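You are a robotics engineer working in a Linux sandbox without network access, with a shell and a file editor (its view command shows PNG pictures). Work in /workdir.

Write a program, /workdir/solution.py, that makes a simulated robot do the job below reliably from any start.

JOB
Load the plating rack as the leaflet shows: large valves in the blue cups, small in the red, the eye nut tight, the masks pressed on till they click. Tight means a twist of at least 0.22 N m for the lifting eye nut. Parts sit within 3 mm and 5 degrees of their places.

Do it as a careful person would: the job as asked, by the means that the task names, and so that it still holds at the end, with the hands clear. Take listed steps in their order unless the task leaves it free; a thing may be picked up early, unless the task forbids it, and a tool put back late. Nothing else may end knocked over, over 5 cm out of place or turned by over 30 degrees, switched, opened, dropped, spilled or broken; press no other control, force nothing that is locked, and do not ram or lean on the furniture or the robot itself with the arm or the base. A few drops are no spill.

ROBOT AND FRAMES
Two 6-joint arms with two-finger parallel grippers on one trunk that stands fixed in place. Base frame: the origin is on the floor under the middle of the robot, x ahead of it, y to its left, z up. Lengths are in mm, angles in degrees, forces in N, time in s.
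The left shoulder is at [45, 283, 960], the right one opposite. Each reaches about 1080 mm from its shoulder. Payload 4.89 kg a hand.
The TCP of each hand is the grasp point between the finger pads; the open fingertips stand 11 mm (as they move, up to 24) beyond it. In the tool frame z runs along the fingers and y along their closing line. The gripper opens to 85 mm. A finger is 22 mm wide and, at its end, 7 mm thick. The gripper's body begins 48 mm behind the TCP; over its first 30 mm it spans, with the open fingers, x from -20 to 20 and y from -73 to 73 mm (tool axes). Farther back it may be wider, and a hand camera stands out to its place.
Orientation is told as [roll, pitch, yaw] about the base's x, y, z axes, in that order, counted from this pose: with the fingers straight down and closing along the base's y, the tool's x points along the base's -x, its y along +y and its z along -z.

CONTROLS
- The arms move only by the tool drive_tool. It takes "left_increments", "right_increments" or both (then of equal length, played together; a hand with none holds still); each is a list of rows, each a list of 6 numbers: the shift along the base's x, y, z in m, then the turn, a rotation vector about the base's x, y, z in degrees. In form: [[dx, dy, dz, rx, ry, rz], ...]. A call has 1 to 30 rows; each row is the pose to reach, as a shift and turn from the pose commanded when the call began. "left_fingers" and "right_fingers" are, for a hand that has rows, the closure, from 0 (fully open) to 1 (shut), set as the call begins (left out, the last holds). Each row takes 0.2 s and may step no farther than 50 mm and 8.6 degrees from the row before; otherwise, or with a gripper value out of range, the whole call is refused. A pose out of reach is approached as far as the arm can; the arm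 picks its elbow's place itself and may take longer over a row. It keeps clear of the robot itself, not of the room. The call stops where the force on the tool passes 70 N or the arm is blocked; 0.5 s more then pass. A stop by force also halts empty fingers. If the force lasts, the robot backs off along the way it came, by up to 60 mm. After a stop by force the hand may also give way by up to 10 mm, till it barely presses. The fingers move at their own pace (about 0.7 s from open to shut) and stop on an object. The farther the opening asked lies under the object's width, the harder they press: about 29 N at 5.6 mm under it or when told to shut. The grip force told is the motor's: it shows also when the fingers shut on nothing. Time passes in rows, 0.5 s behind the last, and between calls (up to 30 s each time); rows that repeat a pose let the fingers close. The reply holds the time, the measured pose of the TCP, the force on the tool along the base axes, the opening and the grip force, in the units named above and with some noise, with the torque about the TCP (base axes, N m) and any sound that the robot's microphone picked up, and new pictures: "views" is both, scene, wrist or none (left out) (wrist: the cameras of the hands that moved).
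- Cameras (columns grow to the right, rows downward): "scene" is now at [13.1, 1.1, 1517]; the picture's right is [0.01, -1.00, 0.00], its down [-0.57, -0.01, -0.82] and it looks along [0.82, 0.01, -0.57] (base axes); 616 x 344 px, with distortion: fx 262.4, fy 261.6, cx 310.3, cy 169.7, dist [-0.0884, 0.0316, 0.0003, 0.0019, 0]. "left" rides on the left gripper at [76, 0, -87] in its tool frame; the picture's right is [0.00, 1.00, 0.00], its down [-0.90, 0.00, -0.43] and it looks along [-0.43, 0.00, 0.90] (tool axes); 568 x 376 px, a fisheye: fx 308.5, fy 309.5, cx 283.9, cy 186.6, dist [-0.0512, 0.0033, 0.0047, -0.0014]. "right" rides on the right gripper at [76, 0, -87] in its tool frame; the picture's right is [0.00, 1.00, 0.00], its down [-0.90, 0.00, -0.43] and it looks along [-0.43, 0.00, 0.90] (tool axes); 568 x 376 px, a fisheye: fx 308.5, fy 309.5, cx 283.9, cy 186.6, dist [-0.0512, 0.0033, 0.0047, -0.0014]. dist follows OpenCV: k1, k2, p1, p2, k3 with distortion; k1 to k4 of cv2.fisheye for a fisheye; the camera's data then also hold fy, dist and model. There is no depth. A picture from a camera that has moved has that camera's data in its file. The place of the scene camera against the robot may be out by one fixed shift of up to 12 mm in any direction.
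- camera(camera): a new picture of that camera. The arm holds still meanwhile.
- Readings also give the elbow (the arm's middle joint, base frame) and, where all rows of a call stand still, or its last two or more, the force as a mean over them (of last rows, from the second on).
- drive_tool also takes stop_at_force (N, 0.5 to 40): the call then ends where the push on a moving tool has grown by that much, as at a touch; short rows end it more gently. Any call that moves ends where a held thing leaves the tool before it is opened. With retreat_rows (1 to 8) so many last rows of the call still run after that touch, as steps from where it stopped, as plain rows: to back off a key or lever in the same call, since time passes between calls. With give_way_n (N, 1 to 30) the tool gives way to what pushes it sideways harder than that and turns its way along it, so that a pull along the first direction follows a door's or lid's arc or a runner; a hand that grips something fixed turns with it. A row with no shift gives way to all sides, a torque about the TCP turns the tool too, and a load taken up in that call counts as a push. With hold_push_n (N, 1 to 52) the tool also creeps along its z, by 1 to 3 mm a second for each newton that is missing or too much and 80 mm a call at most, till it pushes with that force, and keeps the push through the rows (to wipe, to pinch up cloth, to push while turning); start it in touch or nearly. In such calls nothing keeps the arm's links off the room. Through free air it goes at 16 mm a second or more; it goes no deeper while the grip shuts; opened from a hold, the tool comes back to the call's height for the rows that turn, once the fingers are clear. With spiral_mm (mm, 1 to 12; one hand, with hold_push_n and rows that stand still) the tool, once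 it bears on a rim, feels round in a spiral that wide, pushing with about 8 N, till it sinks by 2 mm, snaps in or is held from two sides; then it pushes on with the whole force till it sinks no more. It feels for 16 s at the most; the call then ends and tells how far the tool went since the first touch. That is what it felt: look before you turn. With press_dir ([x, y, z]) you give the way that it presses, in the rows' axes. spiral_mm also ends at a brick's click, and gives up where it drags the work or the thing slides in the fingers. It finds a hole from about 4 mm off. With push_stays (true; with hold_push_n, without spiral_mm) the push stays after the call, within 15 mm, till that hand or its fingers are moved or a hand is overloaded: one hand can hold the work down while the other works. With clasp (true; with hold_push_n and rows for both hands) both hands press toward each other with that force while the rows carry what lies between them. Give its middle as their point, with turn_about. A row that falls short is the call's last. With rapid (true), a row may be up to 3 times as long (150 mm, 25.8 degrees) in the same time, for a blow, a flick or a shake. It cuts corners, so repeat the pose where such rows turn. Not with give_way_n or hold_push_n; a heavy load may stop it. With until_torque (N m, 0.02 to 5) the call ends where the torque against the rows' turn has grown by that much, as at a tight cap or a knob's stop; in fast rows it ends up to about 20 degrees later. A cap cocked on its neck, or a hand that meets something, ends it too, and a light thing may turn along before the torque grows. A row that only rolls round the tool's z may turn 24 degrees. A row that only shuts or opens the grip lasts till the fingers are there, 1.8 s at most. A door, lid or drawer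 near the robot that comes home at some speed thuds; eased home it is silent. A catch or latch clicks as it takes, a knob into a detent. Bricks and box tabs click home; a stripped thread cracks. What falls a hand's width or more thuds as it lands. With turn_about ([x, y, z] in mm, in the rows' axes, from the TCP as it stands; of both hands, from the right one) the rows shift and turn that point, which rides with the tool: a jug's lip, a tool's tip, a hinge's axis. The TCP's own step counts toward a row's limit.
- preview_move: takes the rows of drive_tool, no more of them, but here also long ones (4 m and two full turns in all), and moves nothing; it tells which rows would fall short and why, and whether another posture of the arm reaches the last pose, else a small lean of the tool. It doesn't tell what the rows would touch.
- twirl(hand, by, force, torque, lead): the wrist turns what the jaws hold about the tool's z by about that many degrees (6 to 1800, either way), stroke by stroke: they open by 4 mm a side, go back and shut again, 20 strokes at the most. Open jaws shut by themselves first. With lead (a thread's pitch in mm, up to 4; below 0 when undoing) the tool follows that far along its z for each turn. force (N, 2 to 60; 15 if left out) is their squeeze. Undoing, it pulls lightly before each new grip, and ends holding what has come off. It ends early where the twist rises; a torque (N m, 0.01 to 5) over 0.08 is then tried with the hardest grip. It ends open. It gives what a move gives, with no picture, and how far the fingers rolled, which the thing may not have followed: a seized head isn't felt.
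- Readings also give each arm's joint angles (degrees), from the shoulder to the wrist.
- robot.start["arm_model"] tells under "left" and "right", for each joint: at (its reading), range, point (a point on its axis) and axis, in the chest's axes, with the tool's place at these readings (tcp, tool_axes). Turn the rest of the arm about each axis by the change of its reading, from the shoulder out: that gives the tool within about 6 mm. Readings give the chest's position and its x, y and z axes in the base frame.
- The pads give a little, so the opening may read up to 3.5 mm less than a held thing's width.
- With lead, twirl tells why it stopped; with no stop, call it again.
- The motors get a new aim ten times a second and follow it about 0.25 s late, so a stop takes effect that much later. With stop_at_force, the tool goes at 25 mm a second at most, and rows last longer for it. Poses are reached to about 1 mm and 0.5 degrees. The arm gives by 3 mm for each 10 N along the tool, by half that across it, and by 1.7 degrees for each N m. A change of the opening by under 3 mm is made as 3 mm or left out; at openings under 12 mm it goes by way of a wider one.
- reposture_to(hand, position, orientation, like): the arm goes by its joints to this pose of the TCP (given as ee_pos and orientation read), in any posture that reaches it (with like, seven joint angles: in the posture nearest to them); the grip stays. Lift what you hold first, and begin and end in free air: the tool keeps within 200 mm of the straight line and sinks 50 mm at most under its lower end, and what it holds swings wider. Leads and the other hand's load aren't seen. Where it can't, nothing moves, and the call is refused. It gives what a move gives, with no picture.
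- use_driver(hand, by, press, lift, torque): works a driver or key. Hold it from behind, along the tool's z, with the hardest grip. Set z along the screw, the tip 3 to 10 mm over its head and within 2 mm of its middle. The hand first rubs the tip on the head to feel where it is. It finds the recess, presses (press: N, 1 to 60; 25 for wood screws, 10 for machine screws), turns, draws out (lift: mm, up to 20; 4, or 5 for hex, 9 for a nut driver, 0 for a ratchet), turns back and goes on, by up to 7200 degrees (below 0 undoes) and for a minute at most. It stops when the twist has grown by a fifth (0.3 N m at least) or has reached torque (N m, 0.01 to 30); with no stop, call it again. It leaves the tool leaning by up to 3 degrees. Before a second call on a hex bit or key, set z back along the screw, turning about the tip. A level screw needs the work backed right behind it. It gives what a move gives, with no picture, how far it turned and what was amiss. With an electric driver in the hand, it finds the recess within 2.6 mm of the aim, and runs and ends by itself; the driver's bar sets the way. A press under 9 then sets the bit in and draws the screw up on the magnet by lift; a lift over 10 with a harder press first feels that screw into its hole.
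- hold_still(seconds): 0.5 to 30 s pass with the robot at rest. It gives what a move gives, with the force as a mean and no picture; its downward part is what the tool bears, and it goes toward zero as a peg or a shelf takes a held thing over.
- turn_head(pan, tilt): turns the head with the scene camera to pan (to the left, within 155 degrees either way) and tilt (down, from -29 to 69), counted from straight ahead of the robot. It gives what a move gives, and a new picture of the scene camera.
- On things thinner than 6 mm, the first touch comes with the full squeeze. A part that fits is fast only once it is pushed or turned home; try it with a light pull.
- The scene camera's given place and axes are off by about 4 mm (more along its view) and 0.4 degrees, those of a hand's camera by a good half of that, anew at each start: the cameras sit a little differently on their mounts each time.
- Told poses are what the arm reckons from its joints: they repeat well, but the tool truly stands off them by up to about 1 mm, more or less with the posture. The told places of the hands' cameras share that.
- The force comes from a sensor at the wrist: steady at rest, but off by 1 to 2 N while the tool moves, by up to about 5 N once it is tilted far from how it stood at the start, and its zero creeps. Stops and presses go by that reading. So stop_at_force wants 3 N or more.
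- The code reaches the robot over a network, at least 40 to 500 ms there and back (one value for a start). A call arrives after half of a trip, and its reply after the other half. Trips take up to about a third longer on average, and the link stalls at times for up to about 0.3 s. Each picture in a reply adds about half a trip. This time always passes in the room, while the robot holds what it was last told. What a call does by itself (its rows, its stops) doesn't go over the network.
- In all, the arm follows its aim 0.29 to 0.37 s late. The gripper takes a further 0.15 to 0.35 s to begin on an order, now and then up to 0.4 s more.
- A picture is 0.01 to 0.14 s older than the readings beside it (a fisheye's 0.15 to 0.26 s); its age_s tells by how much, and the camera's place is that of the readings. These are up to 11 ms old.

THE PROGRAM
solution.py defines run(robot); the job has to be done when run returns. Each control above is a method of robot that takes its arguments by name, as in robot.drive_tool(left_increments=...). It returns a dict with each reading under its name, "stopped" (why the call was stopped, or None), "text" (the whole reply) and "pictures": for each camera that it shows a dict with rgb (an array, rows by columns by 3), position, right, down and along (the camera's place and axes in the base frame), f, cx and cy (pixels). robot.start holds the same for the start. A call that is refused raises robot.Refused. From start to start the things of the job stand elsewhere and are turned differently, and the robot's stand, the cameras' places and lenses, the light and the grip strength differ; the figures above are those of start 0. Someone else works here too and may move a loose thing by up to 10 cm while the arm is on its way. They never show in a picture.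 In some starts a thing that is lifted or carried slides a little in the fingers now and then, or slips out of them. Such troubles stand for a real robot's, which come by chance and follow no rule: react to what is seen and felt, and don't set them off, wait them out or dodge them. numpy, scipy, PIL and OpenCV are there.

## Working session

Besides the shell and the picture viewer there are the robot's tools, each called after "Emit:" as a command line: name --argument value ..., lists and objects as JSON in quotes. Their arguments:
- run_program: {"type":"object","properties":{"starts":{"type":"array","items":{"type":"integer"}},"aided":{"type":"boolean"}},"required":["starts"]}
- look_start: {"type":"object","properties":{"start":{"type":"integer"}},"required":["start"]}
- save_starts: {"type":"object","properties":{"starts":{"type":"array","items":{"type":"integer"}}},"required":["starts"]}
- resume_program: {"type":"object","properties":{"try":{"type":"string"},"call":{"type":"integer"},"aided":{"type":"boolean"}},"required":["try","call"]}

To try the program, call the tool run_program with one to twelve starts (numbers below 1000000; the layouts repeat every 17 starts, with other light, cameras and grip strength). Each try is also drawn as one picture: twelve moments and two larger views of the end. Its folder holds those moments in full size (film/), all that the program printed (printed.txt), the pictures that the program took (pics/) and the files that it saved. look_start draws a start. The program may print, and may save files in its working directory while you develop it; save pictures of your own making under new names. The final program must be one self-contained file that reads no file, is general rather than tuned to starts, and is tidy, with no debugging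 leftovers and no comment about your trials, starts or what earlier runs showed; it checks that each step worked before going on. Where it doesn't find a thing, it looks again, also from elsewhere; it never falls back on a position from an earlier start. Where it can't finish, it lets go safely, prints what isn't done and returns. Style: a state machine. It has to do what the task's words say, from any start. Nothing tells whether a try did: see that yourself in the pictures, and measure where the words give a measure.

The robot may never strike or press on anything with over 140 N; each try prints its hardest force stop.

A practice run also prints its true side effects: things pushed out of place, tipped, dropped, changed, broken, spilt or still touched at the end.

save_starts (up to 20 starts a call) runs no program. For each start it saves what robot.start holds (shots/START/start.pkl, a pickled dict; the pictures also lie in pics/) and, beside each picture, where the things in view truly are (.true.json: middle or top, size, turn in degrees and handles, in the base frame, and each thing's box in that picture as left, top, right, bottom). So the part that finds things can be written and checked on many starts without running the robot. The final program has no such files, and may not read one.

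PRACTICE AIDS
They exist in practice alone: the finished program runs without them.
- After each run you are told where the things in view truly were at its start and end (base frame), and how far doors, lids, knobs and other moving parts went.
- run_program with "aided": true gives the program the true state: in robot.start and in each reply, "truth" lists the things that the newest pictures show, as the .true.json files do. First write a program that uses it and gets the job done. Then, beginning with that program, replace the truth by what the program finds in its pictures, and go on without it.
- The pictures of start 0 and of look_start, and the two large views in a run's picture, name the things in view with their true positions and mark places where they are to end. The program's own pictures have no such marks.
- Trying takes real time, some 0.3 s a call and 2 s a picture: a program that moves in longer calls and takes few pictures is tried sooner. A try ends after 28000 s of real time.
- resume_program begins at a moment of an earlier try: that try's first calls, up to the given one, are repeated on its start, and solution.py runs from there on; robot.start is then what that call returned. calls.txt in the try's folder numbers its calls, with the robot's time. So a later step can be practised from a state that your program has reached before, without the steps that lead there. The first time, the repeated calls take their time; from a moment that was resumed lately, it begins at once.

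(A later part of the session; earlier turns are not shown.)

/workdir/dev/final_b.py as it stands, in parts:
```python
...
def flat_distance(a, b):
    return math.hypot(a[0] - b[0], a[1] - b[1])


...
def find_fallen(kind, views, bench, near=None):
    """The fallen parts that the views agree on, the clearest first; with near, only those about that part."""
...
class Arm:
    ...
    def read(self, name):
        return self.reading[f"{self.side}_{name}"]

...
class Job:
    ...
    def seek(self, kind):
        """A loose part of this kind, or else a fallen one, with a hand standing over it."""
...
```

```bash
cd /workdir && sed -n 1001,1420p solution.py
```

```text
        self.clicked = False
        model = robot.start["arm_model"][side]
        point, axis = np.array(model["point"], float), np.array(model["axis"], float)
        point[6] += axis[6] * ((point[5] - point[6]) @ axis[6])
        across = axis[1] * np.sign(axis[1, 1])
        links = [np.linalg.norm(np.cross(point[b] - point[a], across)) for a, b in ((1, 3), (3, 4), (4, 6))]
        self.shoulder = point[0] + robot.start["chest position"]
        self.offset = (point[6] - point[0]) @ across
        self.span, self.wrist_link = links[0] + links[1], links[2]
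        self.hand_length = np.linalg.norm(model["tcp"] - point[6])

    def read(self, name):
        return self.reading[f"{self.side}_{name}"]

    @property
    def pose(self):
        turned = Rotation.from_euler("xyz", self.read("orientation"), degrees=True).as_matrix()
        return Pose(self.read("ee_pos"), turned @ FINGERS_DOWN)

    @property
    def gap(self):
        return self.read("finger_gap")

    @property
    def force(self):
        return np.array(self.read("force"))

    @property
    def twist(self):
        return self.read("ft_torque")[2]

    def forearm_end(self, tool):
        """Two points on the axis of the wrist's first joint: the one on the forearm, and the one by the hand."""
        wrist = tool.p - self.hand_length * tool.R[:, 2] - self.shoulder
        across = heading(bearing(wrist) + 90 - math.degrees(math.asin(self.offset / math.hypot(*wrist[:2]))))
        by_hand = self.shoulder + wrist - self.wrist_link * unit(np.cross(tool.R[:, 2], across))
        return np.array([by_hand - self.offset * across, by_hand])

    def reaches(self, tool, share=0.985):
        """Whether the arm gets there with its elbow still bent."""
        return np.linalg.norm(self.forearm_end(tool)[0] - self.shoulder) < share * self.span

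    def balls(self, tool, gap):
        """The balls of the hand, and before them those that cover the forearm's end."""
        ends = tool.inverse().place(np.linspace(*self.forearm_end(tool), 3))
        return np.vstack([np.c_[ends, [68] * 3], hand_balls(gap)])

    def drawn_in(self, tool):
        """The pose, drawn towards the shoulder as far as the arm needs to reach it."""
        back = unit(at_height(self.shoulder - tool.p, 0))
        nearer = (Pose(tool.p + by * back, tool.R) for by in range(0, 300, 2))
        return next((pose for pose in nearer if self.reaches(pose, 0.997)), tool)

    def way(self, start, goal, count):
        """The poses of so many even steps to a goal, each within reach."""
        return [self.drawn_in(between(start, goal, (k + 1) / count)) for k in range(count)]

    def look(self):
        return View(self.robot.camera(camera=self.side)["pictures"][self.side], self.mount, self.pose, self.gap)

    def drive(self, poses, gap=None, **options):
        """One call of drive_tool through these poses; tells why it stopped, if it did."""
        rows = [[*((pose.p - self.aim.p) / 1000).tolist(), *rotvec(pose.R @ self.aim.R.T).tolist()] for pose in poses]
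        options[f"{self.side}_increments"] = rows
        if gap is not None:
            options[f"{self.side}_fingers"] = float(np.clip(1 - gap / FULL_GAP, 0, 1))
        self.reading = self.robot.drive_tool(**options)
        self.clicked |= any(sound in str(self.reading.get("heard")) for sound in ("snap", "click"))
        stopped, end = self.reading["stopped"], poses[-1]
        if self.kind and ("left the tool" in str(stopped) or self.gap < self.width - 4):
            self.aim, self.kind = self.pose, None
            raise Trouble("the part has slipped out of the fingers")
        if stopped and ("limit" in stopped or not {"stop_at_force", "until_torque", "spiral_mm"} & set(options)):
            self.aim = self.pose
            raise Trouble(stopped)
        stray = np.linalg.norm(self.pose.p - end.p)
        if "hold_push_n" in options:
            self.aim = Pose(at_height(self.pose.p if "spiral_mm" in options else end.p,
                                      self.pose.p[2] - GIVE * self.force[2]), end.R)
            if stopped and "until_torque" in options:
                self.aim.R = attitude(tool_yaw(self.pose.R))
        elif stopped:
            way = unit(end.p - self.aim.p)
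            self.aim = Pose(self.aim.p + way * (way @ (self.pose.p - self.aim.p)), end.R)
        elif stray > 12:
            self.aim = self.pose
            raise Trouble("the arm fell short of its aim")
        elif len(poses) > 1 and np.linalg.norm(self.force) < 3.5:
            self.aim = between(end, self.pose, 1.0 if stray > 1.2 else 0.5)
        else:
            self.aim = end
        return stopped

    def move(self, *goals, speed=FAST, gap=None, **options):
        """Straight from goal to goal, resting a row at each; tells why it stopped early, if it did."""
        poses, start = [], self.aim
        for goal in goals:
            way = [self.drawn_in(start), *self.way(start, goal, 6)]
            rows = max(max(np.linalg.norm(b.p - a.p) / (speed * ROW_TIME), np.linalg.norm(rotvec(b.R @ a.R.T)) / 8.2)
                       for a, b in zip(way, way[1:]))
            poses += self.way(start, goal, max(1, math.ceil(6 * rows - 0.01))) + way[-1:]
            start = way[-1]
        calls = math.ceil(len(poses) / MOST_ROWS)
        for call in range(calls):
            stopped = self.drive(poses[len(poses) * call // calls:len(poses) * (call + 1) // calls], gap, **options)
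            if stopped:
                return stopped
        return None

    def feel_down(self, goal, force=4.0, speed=CREEP, **options):
        """Lowers the tool till it touches; tells how far above the goal it then stands."""
        self.move(goal, speed=speed, stop_at_force=force, **options)
        return self.pose.p[2] - goal.p[2]

    def set_gap(self, gap):
        self.drive([self.aim], gap)

    def take(self, kind, pose, width):
        """Shuts the fingers on a part that is this wide between them."""
        self.set_gap(0)
        if not -2.3 < self.gap - width < 3:
            raise Trouble(f"the fingers missed the {kind.name}")
        self.kind, self.held, self.width, self.clicked = kind, self.pose.inverse() @ pose, width, False

    def release(self, gap):
        self.kind = None
        self.set_gap(gap)

    def push_down(self, force, rows=3, **options):
        self.drive([self.aim] * rows, hold_push_n=force, press_dir=[0, 0, -1], **options)

    def roll(self, by, step=22.0, **options):
        """Turns the hand about its own axis, clockwise from above; tells why it stopped early, if it did."""
        count = min(MOST_ROWS - 1, math.ceil(abs(by) / step))
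        poses = [Pose(self.aim.p, self.aim.R @ turn(by * (k + 1) / count * UP)) for k in range(count)]
        return self.drive(poses + poses[-1:], **options)


# ---------------------------------------------------------------- the job

WORK_PLACE = np.array([690.0, 0.0])     # near enough for both hands to work there with upright fingers
SIDE_PLACES = np.array([(x, y) for x in (675.0, 620.0) for y in (280.0, 350.0, 210.0, 420.0, 490.0)])
PARK = np.array([560.0, 400.0, 1040.0])
STATIONS = ([(830, 320, 15), (830, 210, 15)], [(640, 150, 0), (640, 270, 0)], [(800, 470, 15), (860, 120, 15)])
TRAVEL_HEIGHT = 200.0                   # of an empty hand's TCP over the bench
OPENING = 16.0                          # how much wider than a part the fingers come and go
NARROW_OPENING = 10.0                   # the same for a fallen part, which may lie close by something
LOW_THINGS = 32.0                       # the height of the tray's wall, and of all that lies about
EYE_OPENING = 48.0                      # lets the fingers turn round the eye nut's ring
NUDGES = [(0, 0), (1.2, 0), (-1.2, 0), (0, 1.1), (0, -1.1), (2.4, 0), (-2.4, 0)]
TIGHT_TORQUE = 0.33                     # the twist asked for, with a margin for the thread's friction
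MOST_SETBACKS = 24                      # at any one step


@dataclass(frozen=True)
class Seat:
    """Where a part belongs on the rack."""
    kind: Kind
    height: float
    entry: float            # how far above its seat the part first meets the rack
    cup: int = None

    @property
    def pose(self):
        return Pose(at_height(ORIGIN if self.cup is None else cup_centre(self.cup), self.height))


SLEEVE_SEAT = Seat(SLEEVE, FOOT_TOP, POST_TOP - FOOT_TOP)
VALVE_SEATS = [Seat(kind, FOOT_TOP, CUP_DEPTH, cup)
               for first, kind in enumerate((LARGE_VALVE, SMALL_VALVE)) for cup in range(first, 8, 2)]
HUB_SEAT = Seat(SPIDER, SPIDER_SEAT, POST_TOP - SPIDER_SEAT)
EYE_SEAT = Seat(NUT, NUT_SEAT, POST_TOP - NUT_SEAT)
MASK_SEATS = [Seat(MASK, STEM_TOP - 16, 16, cup) for cup in range(8)]
SEATS = [SLEEVE_SEAT, *VALVE_SEATS, HUB_SEAT, EYE_SEAT, *MASK_SEATS]


def cheapest(options):
    """The best of these pairs of a cost and a choice, or None."""
    return min(options, key=lambda option: option[0])[1] if options else None


class State(Enum):
    FETCH_FOOT = auto()
    CALIBRATE = auto()
    PICK = auto()
    STAND_UP = auto()
    PLACE = auto()
    TIGHTEN = auto()
    PRESS = auto()
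    CHECK = auto()
    RECOVER = auto()
    FINISH = auto()
    DONE = auto()


class Job:
    def __init__(self, robot):
        self.robot = robot
        self.arms = [Arm(robot, "right"), Arm(robot, "left")]
        self.arm = self.arms[0]         # the one at work
        self.state = State.FETCH_FOOT
        self.setbacks = 0
        self.calibrated = False
        self.at_rack = False            # whether the present part has been brought to its seat
        self.foot = None
        self.eye = None                 # the nut's pose on the foot, once its thread has caught
        self.seated = []
        self.loose = []                 # the parts that were seen standing about
        self.fallen = []                # and those that seem to lie, to be dealt with first
        self.blocked = []               # the pinches that have not reached a fallen part

    def run(self):
        steps = {State.FETCH_FOOT: self.fetch_foot, State.CALIBRATE: self.calibrate_hands, State.PICK: self.pick,
                 State.STAND_UP: self.stand_up, State.PLACE: self.place, State.TIGHTEN: self.tighten,
                 State.PRESS: self.press, State.CHECK: self.check, State.RECOVER: self.recover,
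                 State.FINISH: self.finish}
        while self.state is not State.DONE:
            try:
                self.state = steps[self.state]()
            except (Trouble, self.robot.Refused) as trouble:
                print(f"{self.state.name}: {trouble}")
                self.state = State.RECOVER
            if self.state in (State.RECOVER, State.STAND_UP):
                self.setbacks += 1
                if self.setbacks > MOST_SETBACKS:
                    self.state = State.FINISH if self.setbacks < 1.5 * MOST_SETBACKS else State.DONE
        missing = [seat.kind.name for seat in SEATS if seat not in self.seated]
        print(f"Not done: {', '.join(missing)}." if missing else "The rack is loaded.")

    @property
    def seat(self):
        """The first open seat in the leaflet's order."""
        return next((seat for seat in SEATS if seat not in self.seated), None)

    # ---- getting about

    def arm_for(self, point):
        return min(self.arms, key=lambda arm: flat_distance(arm.shoulder, point))

    def park(self, arm):
        parked = Pose(PARK * [1, arm.outward, 1], attitude(0))
        if np.linalg.norm(arm.aim.p - parked.p) > 10:
            self.cross(arm, parked, TRAVEL_HEIGHT, FULL_GAP)

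    def cross(self, arm, goal, height, gap=None):
        """Up, over and down to the goal, passing at least height over the bench."""
        level = arm.bench + height
        if arm.aim.p[2] < level - 1:
            arm.move(Pose(at_height(arm.aim.p, level), arm.aim.R), speed=BRISK)
        over = Pose(at_height(goal.p, max(level, goal.p[2])), goal.R)
        arm.move(over, speed=BRISK if arm.kind else FAST, gap=gap)
        if goal.p[2] < level:
            arm.move(goal, speed=BRISK)

    def travel(self, arm, goal, gap=FULL_GAP):
        for other in self.arms:
            if other is not arm:
                self.park(other)
        self.cross(arm, goal, TRAVEL_HEIGHT, gap)

    # ---- finding things

    def station_views(self, arm, station):
        """Looks from each place of a station, turned a little differently after each setback."""
        views, yaw = [], arm.outward * wrap(7 * self.setbacks, 32)
        for x, y, tilt in station:
            self.travel(arm, Pose([x, arm.outward * y, arm.bench + 235], attitude(yaw, tilt)))
            views.append(arm.look())
        return views

    def find_foot(self, arm, near):
        for station in ([(near[0] - 70, arm.outward * near[1] + 60, 5)], *STATIONS):
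            found = find([FOOT], self.station_views(arm, station), arm.bench)
            if found:
                return found[0]
        raise Trouble("the rack's foot is not to be seen")

    def survey(self, arm, station):
        """Adds what one hand sees from a station to the loose parts."""
        views = self.station_views(arm, station)
        seen = [part for part in find(PARTS, views, arm.bench)
                if part.pose.p[1] * arm.outward > -20 and flat_distance(part.pose.p, self.foot.p) > FOOT_RADIUS]
        self.loose = distinct(seen + self.loose)

    def survey_fallen(self, arm, station, kind):
        """What one hand takes for fallen parts, with a third look from nearer the robot."""
        x, y, tilt = np.mean(station, 0)
        views = self.station_views(arm, [*station, (x - 80, y, tilt)])
        stemlike = [part for part in self.loose if kind in VALVES and part.kind in (SPIDER, NUT)]
        found = [part for part in find_fallen(kind, views, arm.bench)
                 if all(flat_distance(part.middle, other.middle) > other.kind.radius + 15 for other in stemlike)][:4]
        return found

    def seek(self, kind):
        """A loose part of this kind, or else a fallen one, with a hand standing over it."""
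        places = [(arm, station) for station in STATIONS for arm in self.arms[::-1 if kind in VALVES else 1]]
        surveys, searches = list(places), list(places) if kind in FALLEN else []
        for _ in range(60):
            guess = next(iter(self.fallen + [part for part in self.loose if part.kind is kind]), None)
            if guess:
                (self.fallen if guess.has_fallen else self.loose).remove(guess)
                self.arm = self.arm_for(guess.middle)
                part = (self.look_at_fallen if guess.has_fallen else self.close_look)(self.arm, guess)
                if part:
                    return part
            elif surveys:
                self.survey(*surveys.pop(0))
            elif searches:
                self.fallen = self.survey_fallen(*searches.pop(0), kind)
        self.setbacks += MOST_SETBACKS // 4
        raise Trouble(f"no {kind.name} is to be seen within reach")

    def part_in(self, seat):
        return Part(seat.kind, self.foot @ seat.pose)

    @property
    def foot_columns(self):
        x, y, z = self.foot.p
        return [(x, y, z + FOOT_TOP, FOOT_RADIUS), (x, y, z + POST_TOP, 5)]

    def obstacles(self, but):
        """The rack and all parts but the one with this pose, as upright cylinders."""
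        if not self.calibrated:
            return []
        others = [part for part in self.loose + self.fallen if flat_distance(part.pose.p, but.p) > 8]
        return self.foot_columns + columns_of([*others, *map(self.part_in, self.seated)])

    def choose_grasp(self, arm, part):
        """The most upright way to take a standing part that keeps clear of its neighbours, or None."""
        radial = bearing(part.pose.p - arm.shoulder)
        liked, obstacles, options = radial + wrap(75 * self.setbacks, 180), self.obstacles(part.pose), []
        for pinch in standing_pinches(part, radial):
            ends = [pinch.tool, pinch.tool.raised(140 if pinch.is_final else 40)]
            if abs(pinch.yaw) < MOST_YAW and all(arm.reaches(tool, 0.996) for tool in ends):
                room = clearances(pinch.tool, arm.balls(pinch.tool, pinch.hold.width + OPENING), obstacles)
                cost = (pinch.tilt + 0.5 * abs(pinch.skew) + 0.03 * abs(pinch.yaw - liked) + 5 * (not pinch.is_final)
                        + 25 * (not all(map(arm.reaches, ends))) + 6 * np.clip(6 - room, 0, None).sum())
                options.append((cost, pinch))
        return cheapest(options)

    def lifted_clear(self, tool, pose):
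        """The tool pose raised till the open hand clears what stands about."""
        balls, obstacles = hand_balls(FULL_GAP), self.obstacles(pose)
        return next(tool.raised(up) for up in range(0, 300, 10) if clearance(tool.raised(up), balls, obstacles) > 10)

    def close_look(self, arm, guess):
        """Two looks from near by; gives the part with the hand standing over it, or None."""
        kind, pose = guess.kind, guess.pose
        for _ in range(3):
            pinch = self.choose_grasp(arm, Part(kind, pose))
            if not pinch:
                return None
            R = attitude(wrap(pose.yaw, 180)) if kind is NUT and pinch.is_final else pinch.tool.R
            hover = Pose(pose.p + (kind.height + 10) * UP - 38 * R[:, 2], R)
            back = unit(at_height(arm.shoulder - pose.p, 0))
            aside = Pose(hover.p + 60 * R[:, 1] * np.sign(R[1, 1] * arm.outward) + 20 * UP + 15 * back, R)
            self.travel(arm, self.lifted_clear(aside, pose))
            views = [arm.look()]
            arm.move(self.lifted_clear(hover, pose), speed=BRISK)
            views.append(arm.look())
            part = clearest(fit_standing(alike, views, pose, arm.bench) for alike in kind.alike)[0]
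            if part.kind is kind and part.is_seen and flat_distance(part.pose.p, pose.p) < 15:
                return part
            near = [part for part in find(kind.alike, views, arm.bench)
                    if not self.calibrated or flat_distance(part.pose.p, self.foot.p) > FOOT_RADIUS]
            poses = [part.pose for part in near if part.kind is kind]
            if not poses:
                return None
            pose = min(poses, key=lambda other: flat_distance(other.p, pose.p))
        return None

    def look_at_fallen(self, arm, guess):
        """Looks from above and from either side of a fallen part; gives it if it can be taken, or None."""
        radial = bearing(guess.middle - arm.shoulder)
        hovers = [Pose(guess.middle - R @ [25, 0, 90], R) for R in (attitude(radial, tilt) for tilt in range(0, 41, 5))]
        hover = next((pose for pose in hovers if arm.reaches(pose.raised(30), 0.96)), hovers[-1])
        views = []
        for offset in (40 * guess.pose.R[:, 1], -40 * guess.pose.R[:, 1], 35 * heading(bearing(guess.pose.R[:, 2]))):
            self.travel(arm, self.lifted_clear(Pose(hover.p + offset, hover.R), guess.pose))
            views.append(arm.look())
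        found = find_fallen(guess.kind, views, arm.bench, guess)
        return next((part for part in found if self.choose_pinch(arm, part)), None)

    def sight_foot(self, arm, view):
        filled = [seat.cup for seat in self.seated]
        foot = Pose(at_height(self.foot.p, arm.bench), turn(self.foot.yaw * UP))
        foot, score = fit([view], lambda eye: foot_outline(eye, filled), foot, [9, 9, 0.5, 0, 0, 20])
        if score < FOOT.least:
            raise Trouble("the rack is not where it was")
        self.foot = foot

    def sight_held(self, arm, view):
        """Sees how the part sits in the fingers; a spider or nut that sits awry has to be taken anew."""
        kind = arm.kind
        lean = kind.hold.height / 150
        spread = [0.6, 0.6, 0.2, lean, lean, 4 if kind.period else 0]
        seen, score = fit([view], kind.outline, view.tool @ arm.held, spread, (4, 3, 2, 2), kind.hold.height)
        if kind in (SPIDER, NUT) and score < (0.87 - 0.06 * self.setbacks) * kind.least:
            raise Trouble(f"the {kind.name} has shifted in the fingers")
        arm.held = view.tool.inverse() @ seen

    def shows_seated(self, arm, seat):
        """Whether a look from where the hand stands shows the part in its seat."""
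        view = arm.look()
        self.sight_foot(arm, view)
        wanted = self.foot @ seat.pose
        outline = stem_outline if seat in VALVE_SEATS else seat.kind.outline
        seen, score = fit([view], outline, wanted, [1, 1, 0, 0, 0, 3 if seat.kind.period else 0])
        return score > 0.45 and flat_distance(seen.p, wanted.p) < 2.5

    def is_seated(self, arm, seat):
        """Looks at a seat from two sides; a part with a free top is also felt for."""
        top = self.foot.place(seat.pose.p + seat.kind.height * UP)
        for yaw in (0, 60):
            self.travel(arm, Pose(top + 50 * UP, attitude(arm.outward * yaw)))
            if self.shows_seated(arm, seat):
                return True
        return seat.cup is not None and abs(self.touch(arm, top)) < 2.5

    # ---- handling
```

```bash
cd /workdir && sed -n 1421,1833p solution.py
```

```text
    def touch(self, arm, top):
        """Feels with the shut fingertips how far above this point a top lies."""
        goal = Pose(top + FINGERTIP * UP, attitude(tool_yaw(arm.aim.R)))
        arm.move(goal.raised(22), gap=0, speed=BRISK)
        over = arm.feel_down(goal.raised(-6), 5, CREEP) - 6
        arm.move(goal.raised(max(over, 0) + 22), speed=BRISK)
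        return over

    def grasp(self, arm, part):
        """Takes a standing part that the hand has just looked at; tells in which way."""
        kind, pinch = part.kind, self.choose_grasp(arm, part)
        if not pinch:
            raise Trouble(f"the {kind.name} is out of reach")
        over = pinch.tool.raised(kind.height + 30 - pinch.hold.height)
        arm.move(Pose(at_height(over.p, max(over.p[2], arm.aim.p[2])), over.R), over, speed=BRISK,
                 gap=pinch.hold.width + abs(pinch.skew) / 2 + OPENING * (2 if kind is FOOT else 1))
        if arm.feel_down(pinch.tool, 7, SLOW) > 2:
            raise Trouble(f"the fingers met something over the {kind.name}")
        arm.take(kind, pinch.pose, pinch.hold.width)
        arm.held.p[1] = 0
        arm.move(arm.aim.raised(16), speed=SLOW)
        return pinch

    def choose_pinch(self, arm, part):
        """The best way to take a fallen part and the standing parts that are in that way, or None."""
        free = [seat for seat in self.seated if seat in VALVE_SEATS and HUB_SEAT not in self.seated]
        movable = self.loose + [self.part_in(seat) for seat in free]
        fixed = self.foot_columns + columns_of(self.part_in(seat) for seat in self.seated if seat not in free)
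        lying = columns_of(other for other in self.fallen if not other.overlaps(part))
        radial, options = bearing(part.middle - arm.shoulder), []
        for pinch in lying_pinches(part):
            tool, width = pinch.tool, pinch.hold.width
            if max(abs(pinch.yaw), abs(pinch.yaw - radial)) > MOST_YAW or not arm.reaches(tool, 0.996):
                continue
            balls = arm.balls(tool, width + NARROW_OPENING)
            rack = clearances(tool, balls, fixed)
            over_bench = clearance(tool, balls[balls[:, 3] > 27], [floor_at(arm.bench)])
            if min(*rack[1:], over_bench) < 1:
                continue
            room = clearances(tool, balls, [other.column for other in movable])
            tight = np.clip(5 - np.r_[rack, room, clearance(tool, balls, lying)], 0, 5).sum()
            cost = (0.3 * pinch.tilt + 3 * FALLEN[part.kind].holds.index(pinch.hold) + 2 * abs(pinch.skew)
                    + (25 + 10 * self.setbacks) * (not can_stand(tool.inverse() @ pinch.pose, width))
                    + 8 * tight + 3 * max(0, LOW_THINGS - over_bench)
                    + sum(45 * (pinch.hold == tried.hold) + 15 * (tool.R[:, 2] @ tried.tool.R[:, 2] > 0.93)
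                          for tried in self.blocked))
            options.append((cost, (pinch, [other for other, apart in zip(movable, room) if apart < 2])))
        return cheapest(options)

    def clear_away(self, arm, part):
        """Sets aside a part that stands in the way, even a valve that is in its cup."""
        if part in self.loose:
            self.loose.remove(part)
            part = self.close_look(arm, part)
        else:
            self.seated = [seat for seat in self.seated if flat_distance(self.part_in(seat).pose.p, part.pose.p) > 1]
            self.travel(arm, Pose(part.pose.p + (part.kind.height + 50) * UP, attitude(0)))
        if part:
            self.grasp(arm, part)
            self.set_aside(arm)

    def pick_up_fallen(self, arm, pinch):
        """Feels its way down to a fallen part and lifts it; tells whether the fingers got there."""
        tool, width = pinch.tool, pinch.hold.width
        self.travel(arm, Pose(at_height(tool.p, arm.bench + TRAVEL_HEIGHT), tool.R), width + NARROW_OPENING)
        if not arm.move(tool.raised(50), tool.raised(16), speed=SLOW, stop_at_force=7):
            arm.feel_down(tool, 5)
        if arm.pose.p[2] - tool.p[2] > 2.5:
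            arm.move(arm.aim.raised(25), speed=SLOW)
            return False
        arm.take(pinch.part.kind, pinch.pose, width)
        arm.move(arm.aim.raised(30), speed=SLOW)
        return True

    def let_go(self, arm):
        top = (arm.aim @ arm.held).place(arm.kind.height * UP)
        arm.release(arm.width + OPENING)
        arm.move(arm.aim.raised(max(top[2] - arm.aim.p[2], -10) + 32), speed=60)

    def set_down(self, arm, goal):
        """Lowers the held part till it rests, with the tool about at the goal, and lets go."""
        force = 12 if arm.kind is FOOT else 5
        if not arm.move(goal.raised(10), speed=SLOW, stop_at_force=force):
            arm.feel_down(goal.raised(-6), force, 12)
        self.let_go(arm)

    def set_down_here(self, arm):
        """Lowers the held part straight down; gives its pose on the bench."""
        pose = arm.aim @ arm.held
        self.set_down(arm, arm.aim.raised(arm.bench - pose.p[2]))
        return Pose(at_height(pose.p, arm.bench), turn(pose.yaw * UP))

    def side_place(self, arm, rest, obstacles):
        """A free place for the held part to rest like this; a lying one is turned handy for being stood up."""
        options = []
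        for rank, spot in enumerate(SIDE_PLACES * [1, arm.outward]):
            for yaw in range(-120, 121, 15):
                by = wrap(yaw - tool_yaw(rest.R @ arm.held.R.T))
                pose = Pose(at_height(spot, arm.bench), turn(by * UP)) @ rest
                x, y, _, radius = Part(arm.kind, pose).column
                tool = pose @ arm.held.inverse()
                room = min(clearance(tool, arm.balls(tool, arm.width + OPENING), obstacles) + 40,
                           *(flat_distance((x, y), other) - other[3] - radius for other in obstacles))
                awkward = 0.3 * abs(wrap(by - 45 * arm.outward)) if rest.lean else 0.1 * abs(yaw)
                options.append((2 * rank + awkward - 2 * min(room, 50), pose))
        return cheapest(options)

    def set_aside(self, arm, rest=None):
        """Puts the held part on a free spot of the bench, standing if it can, and notes it there."""
        kind, obstacles = arm.kind, self.obstacles(arm.aim @ arm.held)
        rest = rest or (Pose(ORIGIN) if can_stand(arm.held, arm.width) else lying_on_bench(kind))
        part = Part(kind, self.side_place(arm, rest, obstacles))
        goal = part.pose @ arm.held.inverse()
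        tallest = max((other.column[2] for other in self.loose if other.pose.p[1] * arm.outward > 0), default=0)
        obstacles.append(floor_at(max(tallest, arm.bench + LOW_THINGS)))
        balls = np.vstack([hand_balls(arm.width), [(*arm.held.place(up * UP), 12) for up in (0, kind.height)]])
        way = [between(arm.aim, goal, share) for share in np.linspace(0, 1, 12)]
        height = next(height for height in range(60, 400, 10) if all(
            clearance(Pose(at_height(tool.p, arm.bench + height), tool.R), balls, obstacles) > 5 for tool in way))
        arm.move(arm.aim.raised(20), speed=40)
        self.cross(arm, Pose(at_height(goal.p, min(arm.bench + height, goal.p[2] + 45)), goal.R), height)
        self.set_down(arm, goal)
        (self.fallen if part.has_fallen else self.loose).insert(0, part)
        return part

    def is_fast(self, arm):
        """Whether the held part withstands a light pull; a nut that does has caught its thread."""
        if not arm.move(arm.pose.raised(15), speed=5, stop_at_force=6 + min(max(arm.force[2], 2), 20)):
            return False
        if arm.kind is NUT:
            self.note_eye(arm)
        return True

    def free_hand(self, arm):
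        """Puts down what the hand holds, or leaves it where it is fast, and takes the hand away."""
        if arm.kind is FOOT:
            self.set_down_here(arm)
        elif arm.kind and (arm.clicked or arm.kind is NUT and self.eye or self.at_rack and self.is_fast(arm)):
            self.let_go(arm)
        elif arm.kind:
            try:
                self.set_aside(arm)
            finally:
                if arm.kind:
                    self.set_down_here(arm)
        elif arm.gap < 60 and arm.aim.p[2] < arm.bench + TRAVEL_HEIGHT - 1:
            arm.set_gap(arm.gap + 10)
        self.park(arm)

    # ---- fitting parts to the rack

    @property
    def clear_of_rack(self):
        """How high over the bench a part passes the rack."""
        return (NUT_SEAT + NUT.height if self.eye else POST_TOP) + 22

    def tool_at(self, arm, seat):
        """The tool pose that has the held part in its seat."""
        yaw = -20 * arm.outward
        if seat.kind is NUT:
            yaw = 110
        elif seat.kind is MASK:
            yaw = wrap(self.foot.yaw + 45 * seat.cup - 15, 180) + 15
        upright = Pose(ORIGIN, turn((yaw - tool_yaw(arm.held.R.T)) * UP))
        goal = self.foot @ seat.pose
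        if seat.kind is SPIDER:
            upright = SPIDER.turned_like(Pose(ORIGIN, goal.R), upright)
        return Pose(goal.p, upright.R) @ arm.held.inverse()

    def bring(self, arm, seat):
        """Carries the held part to just over its seat; gives the tool pose that seats it."""
        over = self.clear_of_rack - seat.height
        above = self.tool_at(arm, seat).raised(over)
        self.cross(arm, above, above.p[2] - arm.bench)
        for heights in ((over, seat.entry + 8), ()):
            view = arm.look()
            self.sight_foot(arm, view)
            self.sight_held(arm, view)
            goal = self.tool_at(arm, seat)
            if heights:
                arm.move(*map(goal.raised, heights), speed=70)
        return goal

    def approach(self, arm, seat, goal):
        arm.move(goal.raised(seat.entry + 3), speed=SLOW)
        arm.aim = arm.pose

    def slide_onto_post(self, arm, seat, goal):
        self.approach(arm, seat, goal)
        for _ in range(4):
            short = arm.feel_down(goal.raised(-2), 5, 16) - 2
            if short < 12:
                return
            arm.push_down(8, spiral_mm=2)
            goal = Pose(at_height(arm.pose.p, goal.p[2]), goal.R)
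        raise Trouble(f"the {seat.kind.name} does not go onto the post")

    def feel_into_seat(self, arm, seat, goal):
        for nudge in NUDGES:
            nudged = Pose(at_height(goal.place([*nudge, 0]), goal.p[2]), goal.R)
            self.approach(arm, seat, nudged)
            arm.feel_down(nudged.raised(0 if seat.kind is MASK else -2), 12 if seat.kind is MASK else 5)
            if arm.pose.p[2] - goal.p[2] < seat.entry / 2:
                return
            arm.move(arm.aim.raised(4), speed=SLOW)
        raise Trouble(f"the {seat.kind.name} does not go into its seat")

    def start_thread(self, arm, goal):
        self.approach(arm, EYE_SEAT, goal)
        arm.feel_down(goal.raised(EYE_SEAT.entry - 9), 4, 6)
        arm.roll(200, 12, hold_push_n=4, until_torque=0.15)
        if not self.is_fast(arm):
            raise Trouble("the eye nut's thread has not caught")

    def note_eye(self, arm):
        eye = self.foot.inverse() @ arm.pose @ arm.held
        self.eye = Pose(at_height(ORIGIN, eye.p[2]), turn(eye.yaw * UP))

    def grip_eye(self, arm):
        """Takes the ring of the nut on the post anew, with the hand turned back for another stroke."""
        eye = self.foot @ self.eye
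        grip = Pose(eye.p + NUT.hold.height * UP, attitude(wrap(eye.yaw + 90 - 40, 180) + 40))
        if arm.kind:
            arm.release(EYE_OPENING)
            arm.move(Pose(grip.p, attitude(tool_yaw(arm.aim.R))))
            back = tool_yaw(grip.R) - tool_yaw(arm.aim.R)
            if abs(back) > 0.5:
                arm.roll(-back)
        else:
            self.travel(arm, grip.raised(45), EYE_OPENING)
            arm.feel_down(grip, 7, SLOW)
        arm.take(NUT, eye, NUT.hold.width)

    def turn_eye(self, arm, by, step, **options):
        try:
            return arm.roll(by, step, **options)
        finally:
            self.note_eye(arm)

    # ---- the states

    def fetch_foot(self):
        arm = self.arms[0]
        self.park(self.arms[1])
        seen = self.close_look(arm, self.find_foot(arm, (850, -30)))
        if not seen:
            raise Trouble("the foot is not where it was")
        foot = seen.pose
        if flat_distance(foot.p, WORK_PLACE) > 25:
            self.grasp(arm, seen)
            goal = Pose(at_height(WORK_PLACE, arm.aim.p[2] + 16), arm.aim.R)
            arm.move(arm.aim.raised(16), goal, speed=75)
            foot = self.set_down_here(arm)
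        self.foot = foot
        return State.CALIBRATE

    def calibrate_hands(self):
        """Each hand looks at the foot from four sides and touches its post."""
        for arm in self.arms[::-1]:
            views = []
            for x, y, z, yaw in ((-25, 0, 160, 95), (-25, 0, 160, -15), (-25, 0, 160, -125), (20, 35, 160, -50)):
                goal = Pose(at_height(self.foot.p, arm.bench) + [x, arm.outward * y, z], attitude(arm.outward * yaw))
                if views:
                    arm.move(goal)
                else:
                    self.travel(arm, goal)
                views.append(arm.look())
            rough = calibrate(views, arm.bench, 0)
            if rough is None:
                raise Trouble("the looks at the foot do not agree")
            over = self.touch(arm, rough[1].p + POST_TOP * UP)
            if abs(over) > 5:
                raise Trouble("the fingers missed the post")
            arm.bench = rough[1].p[2] + over
            arm.mount, self.foot = calibrate(views, arm.bench, 0) or rough
        self.calibrated, self.setbacks = True, 0
        return State.PICK

    def pick(self):
        """Takes the next part with a fairly upright hand; a far one is first set down nearer."""
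        kind, self.at_rack = self.seat.kind, False
        for _ in range(3):
            part, arm = self.seek(kind), self.arm
            if part.has_fallen:
                self.fallen.insert(0, part)
                return State.STAND_UP
            pinch = self.grasp(arm, part)
            if part.is_inverted:
                self.set_aside(arm, Pose(5 * UP, attitude(0, -55) @ arm.held.R))
                return State.RECOVER
            if pinch.is_final:
                return State.PLACE
            self.set_aside(arm)
        raise Trouble(f"the {kind.name} stays too far off")

    def stand_up(self):
        """One move towards standing a fallen part up: clearing the way to it, laying it handier, or raising it."""
        arm, part = self.arm, self.fallen[0]
        pinch, in_the_way = self.choose_pinch(arm, part)
        if in_the_way:
            self.clear_away(arm, in_the_way[0])
            return State.PICK
        self.blocked.append(pinch)
        if self.pick_up_fallen(arm, pinch):
            self.fallen.remove(part)
            part = self.set_aside(arm)
            self.fallen, self.blocked = [part] if part.has_fallen else [], []
        return State.PICK

    def place(self):
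        arm, seat, self.at_rack = self.arm, self.seat, True
        goal = self.bring(arm, seat)
        if seat.kind is NUT:
            self.start_thread(arm, goal)
            return State.TIGHTEN
        if seat.cup is None:
            self.slide_onto_post(arm, seat, goal)
        else:
            self.feel_into_seat(arm, seat, goal)
        self.let_go(arm)
        return State.PRESS if seat.kind is MASK else State.CHECK

    def tighten(self):
        """Runs the nut down in half turns, then twists it tight and feels that it sits on the hub."""
        arm = self.arm
        for _ in range(20):
            self.grip_eye(arm)
            idle = arm.twist
            if self.turn_eye(arm, tool_yaw(arm.aim.R) + 90, 6, hold_push_n=3, until_torque=0.12):
                break
        else:
            raise Trouble("the eye nut keeps turning")
        for _ in range(15):
            self.turn_eye(arm, 2, 1)
            twist = arm.twist - idle
            if twist > TIGHT_TORQUE:
                break
        else:
            raise Trouble("the eye nut has not come tight")
        self.let_go(arm)
        if abs(self.touch(arm, self.foot.place((NUT_SEAT + NUT.height) * UP))) > 2.5:
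            raise Trouble("the eye nut does not sit on the hub")
        print(f"The eye nut is tightened to {twist:.2f} N m.")
        return self.step_done()

    def press(self):
        """Presses a mask with the shut fingertips till it clicks."""
        arm = self.arm
        if not arm.clicked:
            top = self.foot.place(self.seat.pose.p + MASK.height * UP)
            home = Pose(top + FINGERTIP * UP, attitude(tool_yaw(arm.aim.R)))
            arm.set_gap(0)
            arm.move(Pose(at_height(home.p, arm.aim.p[2]), home.R))
            arm.feel_down(home.raised(-2), 5, 15)
            for force in (22, 36, 52):
                arm.push_down(force, 6)
                if arm.clicked:
                    break
            over = arm.pose.p[2] - home.p[2]
            arm.move(home.raised(15), speed=60)
            if not arm.clicked and not -3 < over < 0.5:
                raise Trouble("the mask has not clicked home")
        print("A mask has clicked home." if arm.clicked else "A mask is pressed to its stop, but no click was heard.")
        return State.CHECK

    def check(self):
        arm, seat = self.arm, self.seat
        arm.move(arm.aim.raised(15), gap=FULL_GAP)
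        if not (self.shows_seated(arm, seat) or self.is_seated(arm, seat)):
            raise Trouble(f"the {seat.kind.name} is not in its seat")
        return self.step_done()

    def step_done(self):
        self.seated.append(self.seat)
        self.setbacks = 0
        return State.PICK if self.seat else State.FINISH

    def review_valves(self, arm):
        """Sees which valves still stand in their cups, and whether one lies across the foot."""
        self.seated = [seat for seat in self.seated if seat not in VALVE_SEATS or self.is_seated(arm, seat)]
        x, y = self.foot.p[0], self.foot.p[1] * arm.outward
        found = self.survey_fallen(arm, [(x + 20, y + 55, 0), (x + 20, y - 55, 0)], SMALL_VALVE)
        self.fallen += [part for part in found if flat_distance(part.middle, self.foot.p) < FOOT_RADIUS + 40]

    def recover(self):
        """Frees the hands, looks about anew and sees how far the step has got."""
        for arm in self.arms:
            self.free_hand(arm)
        if not self.calibrated:
            return State.FETCH_FOOT
        arm, seat = self.arm, self.seat
        if not seat:
            return State.FINISH
        self.foot = FOOT.turned_like(self.find_foot(arm, self.foot.p).pose, self.foot)
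        if seat.kind is NUT and self.eye:
            return State.TIGHTEN
        if self.at_rack and seat.kind is not NUT and self.is_seated(arm, seat):
            return State.PRESS if seat.kind is MASK else self.step_done()
        if seat in VALVE_SEATS or seat is HUB_SEAT:
            self.review_valves(arm)
        for station in STATIONS[:2]:
            self.survey(arm, station)
        return State.PICK

    def finish(self):
        for arm in self.arms:
            self.free_hand(arm)
        return State.DONE


def run(robot):
    Job(robot).run()
```

```bash
cd /workdir && grep -n -B3 -A4 "for other in stemlike" src/50_job.py 2>/dev/null || grep -rn -B3 -A4 "for other in stemlike" src/
```

```text
155-        keep('fallen survey', views)  #dbg
156-        stemlike = [part for part in self.loose if kind in VALVES and part.kind in (SPIDER, NUT)]
157-        found = [part for part in find_fallen(kind, views, arm.bench)
158:                 if all(flat_distance(part.middle, other.middle) > other.kind.radius + 15 for other in stemlike)][:4]
159-        for part in found: dbg('  fallen', part.kind.name, part.middle, part.pose.lean, part.score, tru(kind.name.split()[-1], part.middle))  #dbg
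160-        return found
161-
162-    def seek(self, kind):
```

```bash
cd /workdir && python - <<'E'
p='src/50_job.py'
s=open(p).read()
old=s[s.index("        found = [part for part in find_fallen(kind, views, arm.bench)\n"):s.index("    def seek(self, kind):")]
new='''        return [part for part in find_fallen(kind, views, arm.bench)
                if all(flat_distance(part.middle, other.middle) > other.kind.radius + 15 for other in stemlike)][:4]

'''
open(p,'w').write(s.replace(old,new))
E
python dev/build.py final && awk 'length>120' solution.py; python dev/names.py | grep -v "unused local"; grep -n "dbg\|keep(\|snapshot\|open(" solution.py; python -c "import solution"; cp solution.py dev/final_b.py; md5sum solution.py
```

```text
1832 lines
unused {'run', 'STEM_TOP'}
unused methods set()
3c382acac84f88c0a8c2ea3fbbebfeb9  solution.py
```

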